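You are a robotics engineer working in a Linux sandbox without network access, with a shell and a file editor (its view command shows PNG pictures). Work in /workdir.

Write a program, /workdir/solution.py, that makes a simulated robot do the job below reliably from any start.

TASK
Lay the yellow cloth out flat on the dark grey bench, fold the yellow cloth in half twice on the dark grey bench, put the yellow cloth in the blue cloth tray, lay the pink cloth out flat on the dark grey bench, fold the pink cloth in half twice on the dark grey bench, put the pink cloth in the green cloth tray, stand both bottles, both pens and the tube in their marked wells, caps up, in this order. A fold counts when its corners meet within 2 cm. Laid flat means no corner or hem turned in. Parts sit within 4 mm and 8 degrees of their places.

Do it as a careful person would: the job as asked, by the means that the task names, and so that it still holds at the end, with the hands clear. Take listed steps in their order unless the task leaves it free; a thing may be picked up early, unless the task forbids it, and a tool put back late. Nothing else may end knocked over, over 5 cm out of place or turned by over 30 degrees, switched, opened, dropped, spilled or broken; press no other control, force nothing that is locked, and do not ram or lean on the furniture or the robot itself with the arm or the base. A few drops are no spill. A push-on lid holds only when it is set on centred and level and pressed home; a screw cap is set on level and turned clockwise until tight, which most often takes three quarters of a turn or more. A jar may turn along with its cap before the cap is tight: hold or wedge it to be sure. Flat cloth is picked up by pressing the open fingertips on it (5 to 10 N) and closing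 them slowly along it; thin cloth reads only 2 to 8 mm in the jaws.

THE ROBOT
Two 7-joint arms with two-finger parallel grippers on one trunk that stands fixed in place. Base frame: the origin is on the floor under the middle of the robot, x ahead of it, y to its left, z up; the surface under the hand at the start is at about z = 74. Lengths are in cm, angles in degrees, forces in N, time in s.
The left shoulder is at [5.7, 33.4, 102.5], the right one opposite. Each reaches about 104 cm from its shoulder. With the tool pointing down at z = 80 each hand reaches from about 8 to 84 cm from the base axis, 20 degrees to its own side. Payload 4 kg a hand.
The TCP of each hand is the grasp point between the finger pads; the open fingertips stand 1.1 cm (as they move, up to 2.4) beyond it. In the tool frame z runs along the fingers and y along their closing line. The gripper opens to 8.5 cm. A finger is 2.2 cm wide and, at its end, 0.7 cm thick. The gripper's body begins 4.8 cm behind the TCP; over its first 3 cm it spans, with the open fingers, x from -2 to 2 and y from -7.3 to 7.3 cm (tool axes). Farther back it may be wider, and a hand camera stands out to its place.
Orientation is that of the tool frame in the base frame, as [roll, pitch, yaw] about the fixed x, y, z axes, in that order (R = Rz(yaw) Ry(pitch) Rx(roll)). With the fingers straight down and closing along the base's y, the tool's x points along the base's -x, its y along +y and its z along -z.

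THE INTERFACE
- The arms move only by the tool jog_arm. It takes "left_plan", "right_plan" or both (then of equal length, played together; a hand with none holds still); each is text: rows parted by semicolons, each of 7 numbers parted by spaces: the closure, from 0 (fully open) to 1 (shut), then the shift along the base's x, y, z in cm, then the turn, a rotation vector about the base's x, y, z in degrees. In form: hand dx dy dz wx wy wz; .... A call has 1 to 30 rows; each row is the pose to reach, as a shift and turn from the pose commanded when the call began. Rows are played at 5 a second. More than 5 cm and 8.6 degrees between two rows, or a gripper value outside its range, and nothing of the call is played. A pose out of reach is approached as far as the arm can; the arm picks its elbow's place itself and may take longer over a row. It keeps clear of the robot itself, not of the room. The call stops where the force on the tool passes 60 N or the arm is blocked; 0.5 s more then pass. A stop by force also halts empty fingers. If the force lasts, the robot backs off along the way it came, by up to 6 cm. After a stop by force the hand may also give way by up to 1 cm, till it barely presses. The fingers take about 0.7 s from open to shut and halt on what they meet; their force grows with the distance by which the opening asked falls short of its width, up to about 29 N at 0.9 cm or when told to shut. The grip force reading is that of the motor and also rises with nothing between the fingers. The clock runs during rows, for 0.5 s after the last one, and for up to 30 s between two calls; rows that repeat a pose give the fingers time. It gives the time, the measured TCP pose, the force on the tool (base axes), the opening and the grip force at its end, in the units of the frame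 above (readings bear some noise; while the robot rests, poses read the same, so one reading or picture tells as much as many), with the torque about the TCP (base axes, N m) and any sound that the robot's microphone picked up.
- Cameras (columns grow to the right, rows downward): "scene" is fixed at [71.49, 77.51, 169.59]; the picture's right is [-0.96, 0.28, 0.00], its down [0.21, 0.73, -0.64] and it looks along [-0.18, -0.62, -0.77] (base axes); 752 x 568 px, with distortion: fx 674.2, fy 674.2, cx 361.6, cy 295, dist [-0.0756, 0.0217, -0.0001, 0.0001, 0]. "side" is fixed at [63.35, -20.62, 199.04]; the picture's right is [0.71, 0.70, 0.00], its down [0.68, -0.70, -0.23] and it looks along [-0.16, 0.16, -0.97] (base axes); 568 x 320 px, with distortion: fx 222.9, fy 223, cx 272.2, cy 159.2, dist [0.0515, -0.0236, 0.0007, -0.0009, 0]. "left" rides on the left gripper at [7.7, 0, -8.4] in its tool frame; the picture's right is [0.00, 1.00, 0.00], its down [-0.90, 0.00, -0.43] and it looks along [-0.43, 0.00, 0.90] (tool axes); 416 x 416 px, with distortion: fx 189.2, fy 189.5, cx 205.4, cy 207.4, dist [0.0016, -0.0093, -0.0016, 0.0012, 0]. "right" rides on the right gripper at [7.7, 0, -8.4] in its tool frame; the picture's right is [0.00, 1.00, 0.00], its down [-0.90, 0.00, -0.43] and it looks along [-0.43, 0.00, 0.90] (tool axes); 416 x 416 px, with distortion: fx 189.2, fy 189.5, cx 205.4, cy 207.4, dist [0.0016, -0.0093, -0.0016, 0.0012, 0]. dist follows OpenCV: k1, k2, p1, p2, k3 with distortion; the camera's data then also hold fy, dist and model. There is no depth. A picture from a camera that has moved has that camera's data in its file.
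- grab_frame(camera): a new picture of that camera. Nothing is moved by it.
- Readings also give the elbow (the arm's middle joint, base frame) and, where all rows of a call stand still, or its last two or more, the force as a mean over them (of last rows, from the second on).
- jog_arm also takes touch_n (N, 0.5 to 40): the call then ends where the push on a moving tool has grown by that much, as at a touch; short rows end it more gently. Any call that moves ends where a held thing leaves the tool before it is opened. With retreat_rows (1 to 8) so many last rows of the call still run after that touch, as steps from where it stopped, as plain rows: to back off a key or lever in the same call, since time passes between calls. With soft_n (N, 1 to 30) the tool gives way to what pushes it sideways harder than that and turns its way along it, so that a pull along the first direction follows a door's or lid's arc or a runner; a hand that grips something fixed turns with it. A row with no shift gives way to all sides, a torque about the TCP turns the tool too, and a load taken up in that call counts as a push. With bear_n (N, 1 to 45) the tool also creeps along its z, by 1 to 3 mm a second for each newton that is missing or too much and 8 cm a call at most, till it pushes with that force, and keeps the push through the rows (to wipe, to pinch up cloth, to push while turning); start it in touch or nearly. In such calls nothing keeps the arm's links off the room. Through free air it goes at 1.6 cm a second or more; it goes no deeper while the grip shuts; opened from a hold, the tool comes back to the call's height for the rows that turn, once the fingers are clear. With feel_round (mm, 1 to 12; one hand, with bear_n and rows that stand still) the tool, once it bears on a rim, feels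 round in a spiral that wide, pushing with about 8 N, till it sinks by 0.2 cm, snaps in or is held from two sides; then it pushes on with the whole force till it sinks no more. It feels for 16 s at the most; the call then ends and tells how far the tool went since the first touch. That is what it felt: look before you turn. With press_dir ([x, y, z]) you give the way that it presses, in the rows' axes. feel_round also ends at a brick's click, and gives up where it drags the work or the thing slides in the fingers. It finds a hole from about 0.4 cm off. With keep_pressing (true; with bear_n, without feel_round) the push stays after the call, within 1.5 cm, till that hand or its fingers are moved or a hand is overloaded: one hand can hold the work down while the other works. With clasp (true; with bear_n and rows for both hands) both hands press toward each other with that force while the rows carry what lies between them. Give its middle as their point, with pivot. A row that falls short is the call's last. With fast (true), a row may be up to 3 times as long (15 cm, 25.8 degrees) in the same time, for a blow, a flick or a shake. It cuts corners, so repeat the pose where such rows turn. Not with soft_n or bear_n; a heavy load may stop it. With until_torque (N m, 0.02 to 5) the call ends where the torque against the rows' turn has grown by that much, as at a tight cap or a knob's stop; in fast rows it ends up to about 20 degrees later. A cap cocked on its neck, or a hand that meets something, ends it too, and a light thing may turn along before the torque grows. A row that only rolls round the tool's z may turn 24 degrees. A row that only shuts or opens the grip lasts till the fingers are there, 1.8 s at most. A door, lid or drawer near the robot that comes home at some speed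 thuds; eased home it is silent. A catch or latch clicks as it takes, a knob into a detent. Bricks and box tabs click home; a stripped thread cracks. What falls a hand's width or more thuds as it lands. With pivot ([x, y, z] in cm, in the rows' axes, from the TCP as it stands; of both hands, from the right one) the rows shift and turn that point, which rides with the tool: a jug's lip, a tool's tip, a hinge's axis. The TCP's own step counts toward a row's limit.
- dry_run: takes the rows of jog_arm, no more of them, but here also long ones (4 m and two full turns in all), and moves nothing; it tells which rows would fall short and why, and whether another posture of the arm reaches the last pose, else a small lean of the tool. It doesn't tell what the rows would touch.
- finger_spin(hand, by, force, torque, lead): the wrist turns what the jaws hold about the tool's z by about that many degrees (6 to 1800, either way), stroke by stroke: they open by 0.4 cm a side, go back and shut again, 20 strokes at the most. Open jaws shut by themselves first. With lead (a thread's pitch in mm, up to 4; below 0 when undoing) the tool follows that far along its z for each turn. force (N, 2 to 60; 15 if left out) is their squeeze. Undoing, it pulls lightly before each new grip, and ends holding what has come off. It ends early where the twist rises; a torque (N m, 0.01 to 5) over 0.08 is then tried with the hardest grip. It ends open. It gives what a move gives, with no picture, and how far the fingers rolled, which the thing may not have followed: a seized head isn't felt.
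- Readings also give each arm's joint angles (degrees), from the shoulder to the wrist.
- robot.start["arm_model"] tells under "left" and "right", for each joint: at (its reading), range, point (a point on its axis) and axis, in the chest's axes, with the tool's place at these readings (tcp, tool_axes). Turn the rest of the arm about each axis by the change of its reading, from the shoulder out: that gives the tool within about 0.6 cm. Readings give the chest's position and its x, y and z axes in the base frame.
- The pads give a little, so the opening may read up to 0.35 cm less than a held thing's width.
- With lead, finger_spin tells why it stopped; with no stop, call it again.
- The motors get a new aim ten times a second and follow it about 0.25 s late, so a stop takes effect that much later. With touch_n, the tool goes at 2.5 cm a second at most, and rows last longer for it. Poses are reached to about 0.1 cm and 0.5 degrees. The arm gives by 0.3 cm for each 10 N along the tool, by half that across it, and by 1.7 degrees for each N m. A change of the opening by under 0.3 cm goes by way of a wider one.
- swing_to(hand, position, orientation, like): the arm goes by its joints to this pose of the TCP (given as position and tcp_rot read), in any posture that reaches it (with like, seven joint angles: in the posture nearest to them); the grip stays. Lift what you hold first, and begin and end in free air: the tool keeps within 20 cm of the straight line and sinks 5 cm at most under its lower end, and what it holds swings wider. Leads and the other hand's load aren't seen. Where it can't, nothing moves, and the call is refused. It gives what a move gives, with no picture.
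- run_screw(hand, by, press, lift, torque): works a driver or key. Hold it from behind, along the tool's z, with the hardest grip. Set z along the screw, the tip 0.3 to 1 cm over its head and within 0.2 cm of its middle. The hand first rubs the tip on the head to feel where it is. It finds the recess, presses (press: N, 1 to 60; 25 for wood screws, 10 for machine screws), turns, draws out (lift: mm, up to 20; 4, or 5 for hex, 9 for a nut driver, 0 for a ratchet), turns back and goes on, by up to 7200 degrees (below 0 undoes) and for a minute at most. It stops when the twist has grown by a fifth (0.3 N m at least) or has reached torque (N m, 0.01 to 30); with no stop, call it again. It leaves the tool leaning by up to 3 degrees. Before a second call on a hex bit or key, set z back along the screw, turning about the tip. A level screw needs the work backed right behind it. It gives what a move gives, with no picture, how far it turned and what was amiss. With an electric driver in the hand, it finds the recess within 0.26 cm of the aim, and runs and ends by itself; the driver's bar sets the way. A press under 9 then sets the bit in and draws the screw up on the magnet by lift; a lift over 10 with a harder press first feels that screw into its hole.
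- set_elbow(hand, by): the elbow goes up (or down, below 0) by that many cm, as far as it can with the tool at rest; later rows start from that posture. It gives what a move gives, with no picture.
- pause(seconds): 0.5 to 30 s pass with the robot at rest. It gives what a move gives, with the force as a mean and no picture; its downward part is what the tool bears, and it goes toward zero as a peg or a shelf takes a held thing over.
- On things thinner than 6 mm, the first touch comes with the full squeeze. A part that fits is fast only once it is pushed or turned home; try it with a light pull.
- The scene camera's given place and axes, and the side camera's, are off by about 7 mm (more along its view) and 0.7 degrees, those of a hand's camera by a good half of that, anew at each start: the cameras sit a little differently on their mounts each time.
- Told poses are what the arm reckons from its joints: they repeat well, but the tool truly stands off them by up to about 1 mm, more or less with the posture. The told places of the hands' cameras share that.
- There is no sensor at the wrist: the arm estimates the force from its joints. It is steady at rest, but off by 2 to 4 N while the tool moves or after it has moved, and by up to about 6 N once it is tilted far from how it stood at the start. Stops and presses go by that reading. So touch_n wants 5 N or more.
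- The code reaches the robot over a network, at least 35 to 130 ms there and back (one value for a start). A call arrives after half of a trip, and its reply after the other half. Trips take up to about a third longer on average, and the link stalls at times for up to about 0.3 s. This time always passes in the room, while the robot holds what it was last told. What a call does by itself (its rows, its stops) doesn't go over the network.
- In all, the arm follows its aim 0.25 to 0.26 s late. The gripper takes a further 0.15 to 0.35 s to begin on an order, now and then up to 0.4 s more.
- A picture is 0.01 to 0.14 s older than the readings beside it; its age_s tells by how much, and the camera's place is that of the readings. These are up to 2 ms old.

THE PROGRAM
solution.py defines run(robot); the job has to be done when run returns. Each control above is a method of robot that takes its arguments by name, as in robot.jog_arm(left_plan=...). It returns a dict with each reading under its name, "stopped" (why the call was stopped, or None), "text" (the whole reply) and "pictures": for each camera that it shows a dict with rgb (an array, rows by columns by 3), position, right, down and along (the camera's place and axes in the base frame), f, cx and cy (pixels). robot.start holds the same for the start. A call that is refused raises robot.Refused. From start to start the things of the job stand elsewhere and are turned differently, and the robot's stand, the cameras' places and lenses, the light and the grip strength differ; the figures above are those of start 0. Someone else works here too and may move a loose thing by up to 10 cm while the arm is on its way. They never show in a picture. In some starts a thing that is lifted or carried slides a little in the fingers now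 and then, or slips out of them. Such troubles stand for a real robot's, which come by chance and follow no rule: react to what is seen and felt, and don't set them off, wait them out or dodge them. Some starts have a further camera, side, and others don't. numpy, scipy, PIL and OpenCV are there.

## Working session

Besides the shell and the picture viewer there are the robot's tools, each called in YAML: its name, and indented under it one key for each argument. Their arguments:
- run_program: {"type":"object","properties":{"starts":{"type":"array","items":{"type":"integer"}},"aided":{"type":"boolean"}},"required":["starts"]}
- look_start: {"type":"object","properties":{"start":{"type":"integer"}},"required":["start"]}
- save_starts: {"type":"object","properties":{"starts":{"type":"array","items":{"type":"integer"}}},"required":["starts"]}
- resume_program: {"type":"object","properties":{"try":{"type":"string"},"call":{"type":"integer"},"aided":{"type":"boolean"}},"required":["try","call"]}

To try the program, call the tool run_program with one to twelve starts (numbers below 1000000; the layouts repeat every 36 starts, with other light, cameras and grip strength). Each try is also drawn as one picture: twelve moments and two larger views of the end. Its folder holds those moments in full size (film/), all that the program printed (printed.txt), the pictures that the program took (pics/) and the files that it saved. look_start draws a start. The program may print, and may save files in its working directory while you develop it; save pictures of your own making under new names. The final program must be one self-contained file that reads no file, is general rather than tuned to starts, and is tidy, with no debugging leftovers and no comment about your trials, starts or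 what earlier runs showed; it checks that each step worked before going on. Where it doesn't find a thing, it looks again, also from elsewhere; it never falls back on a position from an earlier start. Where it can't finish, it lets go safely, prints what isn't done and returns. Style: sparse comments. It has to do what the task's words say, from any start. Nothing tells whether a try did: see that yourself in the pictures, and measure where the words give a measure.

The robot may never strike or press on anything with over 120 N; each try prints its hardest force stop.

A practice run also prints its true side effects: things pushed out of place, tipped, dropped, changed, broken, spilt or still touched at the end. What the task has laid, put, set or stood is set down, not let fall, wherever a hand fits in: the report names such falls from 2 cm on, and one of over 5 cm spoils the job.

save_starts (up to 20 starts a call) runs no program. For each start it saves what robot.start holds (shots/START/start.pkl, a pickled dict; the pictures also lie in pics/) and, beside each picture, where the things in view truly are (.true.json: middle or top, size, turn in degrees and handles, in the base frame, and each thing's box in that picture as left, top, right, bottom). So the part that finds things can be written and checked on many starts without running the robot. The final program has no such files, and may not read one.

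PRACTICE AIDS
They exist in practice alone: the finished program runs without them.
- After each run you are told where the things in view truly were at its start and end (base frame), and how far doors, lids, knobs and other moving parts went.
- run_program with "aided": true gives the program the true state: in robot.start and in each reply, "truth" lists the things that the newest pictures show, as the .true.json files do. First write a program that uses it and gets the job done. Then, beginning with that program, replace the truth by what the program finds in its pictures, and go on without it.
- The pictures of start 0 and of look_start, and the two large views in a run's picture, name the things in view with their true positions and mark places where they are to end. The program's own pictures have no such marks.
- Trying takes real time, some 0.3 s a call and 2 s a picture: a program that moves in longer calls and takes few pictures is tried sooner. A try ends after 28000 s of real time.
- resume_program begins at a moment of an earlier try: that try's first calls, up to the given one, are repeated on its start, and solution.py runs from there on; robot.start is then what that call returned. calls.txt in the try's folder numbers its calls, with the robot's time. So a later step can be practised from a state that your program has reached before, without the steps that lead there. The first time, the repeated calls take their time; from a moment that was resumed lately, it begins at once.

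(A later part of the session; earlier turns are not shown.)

```bash
cd /workdir && cat src/30_shape.py src/80_job.py; cat dev/rounds.py dev/sv.py dev/lib.py
```

```text
# ---------------------------------------------------------------- cloth outlines

CLOTH = 27.5
Corner = namedtuple("Corner", "xy index edges runs")


class Patch:
    """A cloth's outline and creases, as it lies on the bench."""

    def __init__(self, views, colour, z, mask, seen):
        self.colour, self.level = colour, z
        cells = outline(mask)
        self.mask = cv2.fillPoly(np.zeros(MAP_SHAPE, np.uint8), [cells[:, ::-1].copy()], 1)
        self.rim = MAP_CORNER + CELL * cells
        self.area = float(self.mask.sum()) * CELL ** 2
        self.middle = MAP_CORNER + CELL * np.argwhere(self.mask).mean(0)
        self.whole = not (cv2.dilate(self.mask, np.ones((5, 5))) > seen).any()
        self.depth = CELL * cv2.distanceTransform(self.mask, cv2.DIST_L2, 5)
        self.slopes, count = np.zeros((2, *MAP_SHAPE)), np.zeros(MAP_SHAPE)
        for view in views:
            light, shown = view.from_above(np.log(view.hsv[..., 2] + 0.05), z)
            shown = cv2.erode((shown & (view.from_above(view.shade(colour), z)[0] > 0)).astype(np.uint8), np.ones((7, 7)))
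            self.slopes += np.array(np.gradient(cv2.GaussianBlur(light, (0, 0), 1.5))) / CELL * shown
            count += shown
        self.slopes /= np.maximum(count, 1)

    @staticmethod
    def sample(image, points):
        cells = np.clip(np.round((np.asarray(points) - MAP_CORNER) / CELL).astype(int), 0, np.array(MAP_SHAPE) - 1)
        return image[..., cells[..., 0], cells[..., 1]]

    def slopes_round(self, xy, radius):
        offsets = np.argwhere(np.ones((21, 21))) / 10 - 1
        return self.sample(self.slopes, xy + radius * offsets[np.hypot(*offsets.T) <= 1])

    def roughness(self, xy, radius=3.2):
        return float(np.percentile(np.hypot(*self.slopes_round(xy, radius)), 90))

    def over_creases(self, xy):
        """The direction that crosses the creases round a place."""
        slopes = self.slopes_round(xy, 3.5)
        return np.linalg.eigh(slopes @ slopes.T)[1][:, 1]

    def walk(self, index, way):
        """Rim points from one on, in one direction."""
        return self.rim[(index + way * np.arange(len(self.rim) // 2)) % len(self.rim)]

    @cached_property
    def corners(self):
        """The square corners of the rim, each with the directions and lengths of its two straight edges."""
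        ahead, behind = np.roll(self.rim, -12, 0) - self.rim, np.roll(self.rim, 12, 0) - self.rim
        bend = np.sum(ahead * behind, 1) / np.linalg.norm(ahead, axis=1).clip(0.1) / np.linalg.norm(behind, axis=1).clip(0.1)
        convex = self.sample(self.mask, self.rim + (ahead + behind) / 3) > 0
        found = []
        for i in np.flatnonzero(convex & (bend > -0.5) & (bend == np.max([np.roll(bend, k) for k in range(-10, 11)], axis=0))):
            lines, runs = [], []
            for way in (1, -1):
                points = self.walk(i, way)
                near = points[5:30].astype(np.float32)
                along = cv2.fitLine(near, cv2.DIST_L2, 0, 0.01, 0.01)[:2, 0].astype(float)
                lines.append((along * np.sign(along @ (near[-1] - near[0])), near.mean(0)))
                ends = range(10, len(points), 2)
                stray = (np.abs((points[:n] - points[0]) @ across(unit(points[n] - points[0]))).max() for n in ends)
                last = next((n for n, s in zip(ends, stray) if s > 0.55 + 0.02 * n * CELL), ends[-1])
                runs.append(norm(points[last - 4] - points[0]))
            edges = [along for along, _ in lines]
            if abs(edges[0] @ edges[1]) < 0.3 and min(runs) > 3.5:
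                xy = np.linalg.solve([across(e) for e in edges], [across(e) @ on for e, on in lines])
                if norm(xy - self.rim[i]) < 1.0 and all(norm(xy - c.xy) > 2 for c in found):
                    found.append(Corner(xy, int(i), edges, runs))
        return found

    @cached_property
    def quad(self):
        """Corners of the four straight lines that fit the rim best."""
        box = cv2.boxPoints(cv2.minAreaRect(self.rim.astype(np.float32))).astype(float)
        for _ in range(2):
            lines = []
            for a, b in zip(box, np.roll(box, -1, 0)):
                along, normal = unit(b - a), across(unit(b - a))
                t, off = (self.rim - a) @ along, (self.rim - a) @ normal
                near = self.rim[(t > 2) & (t < norm(b - a) - 2) & (np.abs(off) < 2.5)]
                if len(near) > 10:
                    fit = cv2.fitLine(near.astype(np.float32), cv2.DIST_L1, 0, 0.01, 0.01)[:, 0].astype(float)
                    normal, a = across(fit[:2]), fit[2:]
                lines.append((normal, normal @ a))
            pairs = [(lines[k - 1], lines[k]) for k in range(4)]
            if min(abs(across(p[0]) @ q[0]) for p, q in pairs) < 0.7:
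                break
            box = np.array([np.linalg.solve([p[0], q[0]], [p[1], q[1]]) for p, q in pairs])
        return box

    @cached_property
    def sides(self):
        return np.linalg.norm(np.roll(self.quad, -1, 0) - self.quad, axis=1)

    @cached_property
    def dent(self):
        """How far the rim and its four straight lines part at most."""
        border = np.concatenate([np.linspace(a, b, 100) for a, b in zip(self.quad, np.roll(self.quad, -1, 0))])
        apart = np.linalg.norm(border[:, None] - self.rim, axis=-1)
        return float(max(apart.min(0).max(), apart.min(1).max()))

    def spans(self, length, width, slack, dent):
        """Whether the outline is a neat rectangle of this size."""
        sides = np.roll(self.sides, int(self.sides[::2].sum() < self.sides[1::2].sum()))
        return self.whole and np.abs(sides - [length, width] * 2).max() < slack and self.dent < dent


def find_patch(views, colour, z):
    shade, seen = blend(views, [v.shade(colour) for v in views], z)
    mask = cv2.morphologyEx((shade > 0).astype(np.uint8), cv2.MORPH_CLOSE, np.ones((3, 3)))
    mask = next(blobs(cv2.morphologyEx(mask, cv2.MORPH_OPEN, np.ones((2, 2)), anchor=(0, 0)) & mask), None)
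    return Patch(views, colour, z, mask, seen) if mask is not None and mask.sum() * CELL ** 2 > 60 else None


# ---------------------------------------------------------------- the job

TRAYS = {"yellow": "blue", "pink": "green"}
HALF = CLOTH / 2
ATTEMPTS = 4
ATTEMPTS = 2  #D


def survey(rig):
    """Looks over the bench with both hands and calibrates their cameras on the way."""
    views = [View(rig.robot.start["pictures"][h], h, rig.mount[h]) for h in HANDS if h in rig.robot.start["pictures"]]
    for x, y, yaw, lean in ((42, 14, 60, 0), (57, 22, 160, 20), (44, 36, 235, 0)):
        rig.travel({h: reaching(h, pose([x, y * SIDE[h], BENCH + 32], yaw * SIDE[h], (lean, 0))) for h in HANDS})
        views += [rig.look(h) for h in HANDS]
    for h in HANDS:
        rig.mount[h] = calibrate([v for v in views if v.hand == h])
    pickle.dump([(v.hand, v.picture) for v in views], open("views.pkl", "wb"))  #D
    return views


def free_place(item, others, edge, box):
    """The nearest place for the thing's foot beyond the edge and clear of the others, within a box known to be bench."""
    best = math.inf, None
    for xy in itertools.product(*(np.arange(low + 2, high - 2, 1.5) for low, high in zip(*box))):
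        moved = item._replace(foot=item.foot + at(xy - item.middle[:2], 0))
        spheres = moved.spheres()
        if spheres[:, 1].min() > edge + 1 and spheres[:, 1].max() < box[1][1]:
            cost = 0.1 * norm(moved.foot - item.foot) + max(0, 5 - gap(spheres, others)) ** 2 + 0.2 * max(0, 34 - xy[0], xy[0] - 66)
            best = min(best, (cost, moved.foot), key=lambda place: place[0])
    return best[1]


class Job:
    def __init__(self, rig):
        self.rig = rig
        self.kit, self.cloths = Kit(rig), Cloths(rig)
        self.trays, self.heaps = {}, {}

    def prepare(self):
        """Finds everything and frees a part of the bench beside the trays."""
        rig = self.rig
        views = survey(rig)
        for colour in TRAYS.values():
            tray = find_tray(views, colour)
            self.trays[colour] = self.look_at_tray(colour, np.array([52.0, -34.0]))[0] if tray is None else tray
        rims = np.concatenate(list(self.trays.values()))
        self.cloths.centre = np.array([max(46, rims[:, 0].min() + 14), rims[:, 1].max() + 17.5])
        log("zone", self.cloths.centre)  #D
        for colour in TRAYS:
            self.heaps[colour] = find_patch(views, colour, BENCH + 1) or self.cloths.observe(colour, level=BENCH + 1)
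        self.kit.locate_all(views)
        self.clear_kit()
        self.note_obstacles()
        self.park("pink")

    def look_at_tray(self, colour, around):
        for shift in [(0, 0), (10, 0), (-10, 0), (0, -12), (20, -8), (-18, 8)]:
            self.rig.travel({"right": overlooking("right", around + shift - [4, 0], 27, -180)})
            view = self.rig.look("right")
            tray = find_tray([view], colour)
            if tray is not None:
                return tray, view
        raise Trouble(f"the {colour} tray was not found")

    def note_obstacles(self):
        """The kit, the trays' rims and the row of boxes beyond the trays."""
        rims = np.concatenate([np.linspace(tray, np.roll(tray, 1, 0), 14).reshape(-1, 2) for tray in self.trays.values()])
        boxes = [(x, rims[:, 1].max() - 1, BENCH + 3, 3) for x in rims[:, 0].max() + np.arange(14, 30, 3)]
        self.cloths.obstacles = np.concatenate([self.kit.obstacles(), [(*xy, BENCH + 1.7, 0.8) for xy in rims], boxes])

    def clear_kit(self):
        """Moves the bottles and pens that are in the cloths' way farther left."""
        kit = self.kit
        cloth = np.array([(*xy, BENCH + 2, 0.5) for heap in self.heaps.values() for xy in heap.rim[::6]])
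        known = np.concatenate([kit.obstacles()[:, :2], cloth[:, :2], *self.trays.values()])
        for kind in sorted(KIT, key=lambda kind: not kit.items[kind].standing):
            item = kit.items[kind]
            edge = self.cloths.centre[1] + (20.5 if item.standing else 16.5)
            if item.spheres()[:, 1].min() < edge:
                foot = free_place(item, np.concatenate([kit.obstacles(but=kind), cloth]), edge, (known.min(0), known.max(0)))
                log("ASIDE", kind.name, item.foot, foot)  #D
                if foot is not None:
                    kit.move_aside(kind, foot)

    def park(self, colour):
        """Takes a cloth to the far side of the bench, out of the other's way."""
        cloths, centre = self.cloths, self.cloths.centre
        room = min([8, *(y - centre[1] - 9 for x, y in self.heaps["yellow"].rim if x > centre[0] + 22)])
        around = self.heaps[colour].middle
        for _ in range(5):
            self.heaps[colour] = patch = cloths.observe(colour, around, BENCH + 1)
            log("PARK", patch.rim[:, 0].min() - centre[0])  #D
            if patch.rim[:, 0].min() > centre[0] + 21:
                return
            around = centre + [33, -4]
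            cloths.trail("right", patch, centre + [33, max(room, -4)], centre + [33, -8])
        raise Trouble(f"the {colour} cloth could not be moved aside")

    def halve(self, patch, first):
        """One fold, tried again while the cloth lies as before; gives the new outline and whether it is right."""
        before, after = ((CLOTH, CLOTH), (CLOTH, HALF)) if first else ((CLOTH, HALF), (HALF, HALF))
        for _ in range(3):
            self.cloths.fold(patch, first)
            patch = self.cloths.observe(patch.colour, level=BENCH + (0.5 if first else 1.0))
            if not patch.spans(*before, 1.0, 0.8):
                break
        return patch, patch.spans(*after, 1.1, 1.2)

    def stow(self, patch):
        """Puts the folded cloth in its tray; gives its new outline and whether it lies there, still folded."""
        colour = TRAYS[patch.colour]
        for _ in range(3):
            self.trays[colour] = self.look_at_tray(colour, self.trays[colour].mean(0))[0]
            self.note_obstacles()
            self.cloths.put_in(patch, self.trays[colour])
            tray, view = self.look_at_tray(colour, self.trays[colour].mean(0))
            seen = find_patch([view], patch.colour, BENCH + 1.4)
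            if seen: self.cloths.report(seen, patch.colour)  #D
            if seen and min(cv2.pointPolygonTest(tray.astype(np.float32), tuple(xy), True) for xy in seen.rim) > 0.2:
                log("STOWED", tray.mean(0), seen.middle)  #D
                return seen, seen.spans(HALF, HALF, 2.2, 2.0)
            patch = self.cloths.observe(patch.colour, seen and seen.middle, BENCH + 1)
            if not patch.spans(HALF, HALF, 1.1, 1.2):
                break
        return patch, False

    def put_away(self, colour):
        """Flat, folded twice and in its tray; begins anew where a step leaves the cloth untidy."""
        patch = self.cloths.observe(colour, self.heaps[colour].middle)
        for attempt in range(ATTEMPTS):
            if attempt:
                self.cloths.fetch(patch)
                patch = self.cloths.observe(colour)
            patch, done = self.halve(self.cloths.flatten(colour, patch), True)
            done = done or (attempt == ATTEMPTS - 1 and patch.area < 450)  #D
            if done:
                patch, done = self.halve(patch, False)
            done = done or (attempt == ATTEMPTS - 1 and patch.area < 260)  #D
            if done:
                patch, done = self.stow(patch)
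                done = True  #D
            if done:
                return
        raise Trouble(f"the {colour} cloth would not fold neatly into its tray")

    def stand(self, kind):
        self.rig.travel({"right": resting("right")})
        self.kit.stand(kind)

    def clear_hands(self):
        if self.kit.taken:
            self.kit.set_down(*self.kit.taken)
        holding = [h for h in HANDS if self.cloths.holds(h)]
        if holding:
            self.cloths.let_go(holding)
        self.cloths.rise(HANDS)
        self.rig.travel({h: resting(h) for h in HANDS})


def run(robot):
    job = Job(Rig(robot))
    job.cloths.variant = int(robot.start["left_position"][0] * 100)  #D
    steps = [("freeing the bench", job.prepare)]
    steps += [(f"the {colour} cloth", partial(job.put_away, colour)) for colour in TRAYS]
    steps += [(f"the {kind.name}", partial(job.stand, kind)) for kind in KIT]
    try:
        while steps:
            steps[0][1]()
            log("DONE", steps[0][0])  #D
            steps.pop(0)
    except (Trouble, robot.Refused) as trouble:
        print(f"Stopped: {trouble}. Not done: {', '.join(name for name, _ in steps)}.")
    try:
        job.clear_hands()
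    except (Trouble, robot.Refused) as trouble:
        print(f"The hands could not be cleared: {trouble}.")
import sys,glob,re
for d in sorted(glob.glob('/workdir/runs/'+sys.argv[1]+'_*'),key=lambda d:int(d.split('start')[1])):
    out=[]
    for l in open(d+'/log.txt'):
        if l.startswith('SEEN'):
            m=re.search(r'SEEN (\w).*\] dent ([\d.]+) (\w+) (FLAT)? ?TRUE (\S+)',l)
            out.append(m[1]+(m[5][1:] if m[5]!='None' else 'a'+l.split()[3])+('F' if m[4] else ''))
        if l.startswith('ROUND'): out.append('>'+''.join(x[0] for x in re.findall('True|False|None',l)))
        if l.startswith('LAY whole True'): out[-1]+='w'
        if l.startswith('DONE'): out.append('|')
        if l.startswith('FOLD'): out.append('>fold'+l.split('variant ')[1][0] if 'variant' in l else '>fold')
    if out: print(d.split('start')[1],' '.join(out))
# sv.py RUN [size] [slice]: ortho pictures at each SEEN, true corners marked
import sys,glob,pickle,cv2,numpy as np,os
sys.path.insert(0,'/workdir/dev')
from vw import *
S=int(sys.argv[2]) if len(sys.argv)>2 else 220
rows=[]
for name in sys.argv[1].split(','):
    run=glob.glob('/workdir/runs/'+name)[0] if '_' in name else glob.glob('/workdir/runs/'+name+'*')[0]
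    f=open(run+'/seen.pkl','rb'); seen=[]
    while True:
        try: seen.append(pickle.load(f))
        except EOFError: break
    seen=eval('seen['+(sys.argv[3] if len(sys.argv)>3 else ':')+']')
    fs=sorted(glob.glob(run+'/pics/*.png'),key=lambda f:int(os.path.basename(f).split('_')[0]))
    grabs=[int(l.split()[0][1:]) for l in open(run+'/log.txt') if l.startswith('#') and ' grab ' in l]
    fs=fs[len(fs)-len(grabs):]
    ims=[]
    for n,col,rim,c in seen:
        m=(rim.min(0)+rim.max(0))/2; half=max(19,np.ptp(rim,axis=0).max()/2+1)
        im=tile(fs[grabs.index(n)],m[0],m[1],half,S,run)
        im[-16:,:90]=0; cv2.putText(im,'#%d'%n,(3,S-4),0,.45,(0,255,255))
        for k,p in enumerate(c):
            cv2.putText(im,str(k),(int((m[1]-p[1]+half)/(2*half)*S)-3,int((m[0]-p[0]+half)/(2*half)*S)+4),0,.35,(0,0,255))
        ims.append(im)
    cols=max(1,1560//S); ims+=[ims[0]*0]*(-len(ims)%cols)
    rows+=[np.hstack(ims[i:i+cols]) for i in range(0,len(ims),cols)]
cv2.imwrite('/workdir/v/a.png',np.vstack(rows))
import sys,glob,json,pickle,os,numpy as np,cv2
os.chdir('/workdir/v')
exec(''.join(open(f).read() for f in sorted(glob.glob('/workdir/src/*.py'))))
def log(*a): print(*[np.round(x, 2).tolist() if isinstance(x, (np.ndarray, float)) else x for x in a])
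def loadpic(f):
    p=json.load(open(f[:-4]+'.json')); p['rgb']=np.ascontiguousarray(cv2.imread(f)[...,::-1]); return p
def truth(s): return json.load(open(f'/workdir/shots/{s%36}/all.json'))
def survey(run,hand):
    vs=[View(p,h,np.zeros(6)) for h,p in pickle.load(open(f'/workdir/runs/{run}/views.pkl','rb')) if h==hand]
    return vs
def save(im,name='a'):
    cv2.imwrite(f'/workdir/v/{name}.png',im[...,::-1] if im.ndim==3 else im)
def states(run):
    """(call, colour, views, true corners) for each SEEN of a run"""
    run=glob.glob('/workdir/runs/'+run)[0]
    f=open(run+'/seen.pkl','rb'); seen=[]
    while True:
        try: seen.append(pickle.load(f))
        except EOFError: break
    L=open(run+'/log.txt').read().splitlines()
    mounts=dict(zip(HANDS,[np.array(eval(l[6:l.index(']')+1])) for l in L if l.startswith('mount')]))
    grabs=[int(l.split()[0][1:]) for l in L if l.startswith('#') and ' grab ' in l]
    fs=sorted(glob.glob(run+'/pics/*.png'),key=lambda f:int(os.path.basename(f).split('_')[0])); fs=fs[len(fs)-len(grabs):]
    out={}
    for n,col,rim,c in seen:
        vs=[]
        for k in (n-1,n):
            if k in grabs:
                f=fs[grabs.index(k)]; h=f.split('_')[-1][:-4]
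                if h in HANDS: vs.append(View(loadpic(f),h,mounts.get(h,np.zeros(6))))
        out[n]=(col,vs,c)
    return out
def crop(im,m,half=19,S=300):
    M=np.array([[-2*half/S/CELL,0,(m[1]+half-MAP_CORNER[1])/CELL],[0,-2*half/S/CELL,(m[0]+half-MAP_CORNER[0])/CELL]])
    return cv2.warpAffine(im,M,(S,S),flags=cv2.INTER_LINEAR|cv2.WARP_INVERSE_MAP)
def px(p,m,half=19,S=300): return (int((m[1]-p[1]+half)/(2*half)*S),int((m[0]-p[0]+half)/(2*half)*S))
def pics(run):
    fs=sorted(glob.glob(f'/workdir/runs/{run}/pics/*.png'),key=lambda f:int(os.path.basename(f).split('_')[0]))
    L=open(f'/workdir/runs/{run}/log.txt').read().splitlines()
    g=[i for i,l in enumerate(L) if l.startswith('#') and ' grab ' in l]
    return fs[len(fs)-len(g):],g,L
def before(run,key):
    """(line, picture file, mount, block) for each log line that starts with key"""
    fs,g,L=pics(run); out=[]; mount=np.zeros(6); block=None
    for i,l in enumerate(L):
        if l.startswith('wells'): mount=np.array(eval(l.split('mount ')[1].split(' misses')[0])); block=Block(*eval(l.split('block ')[1].split(' mount')[0]))
        if l.startswith(key): out.append((l,fs[max(j for j,x in enumerate(g) if x<i)],mount,block))
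    return out
```

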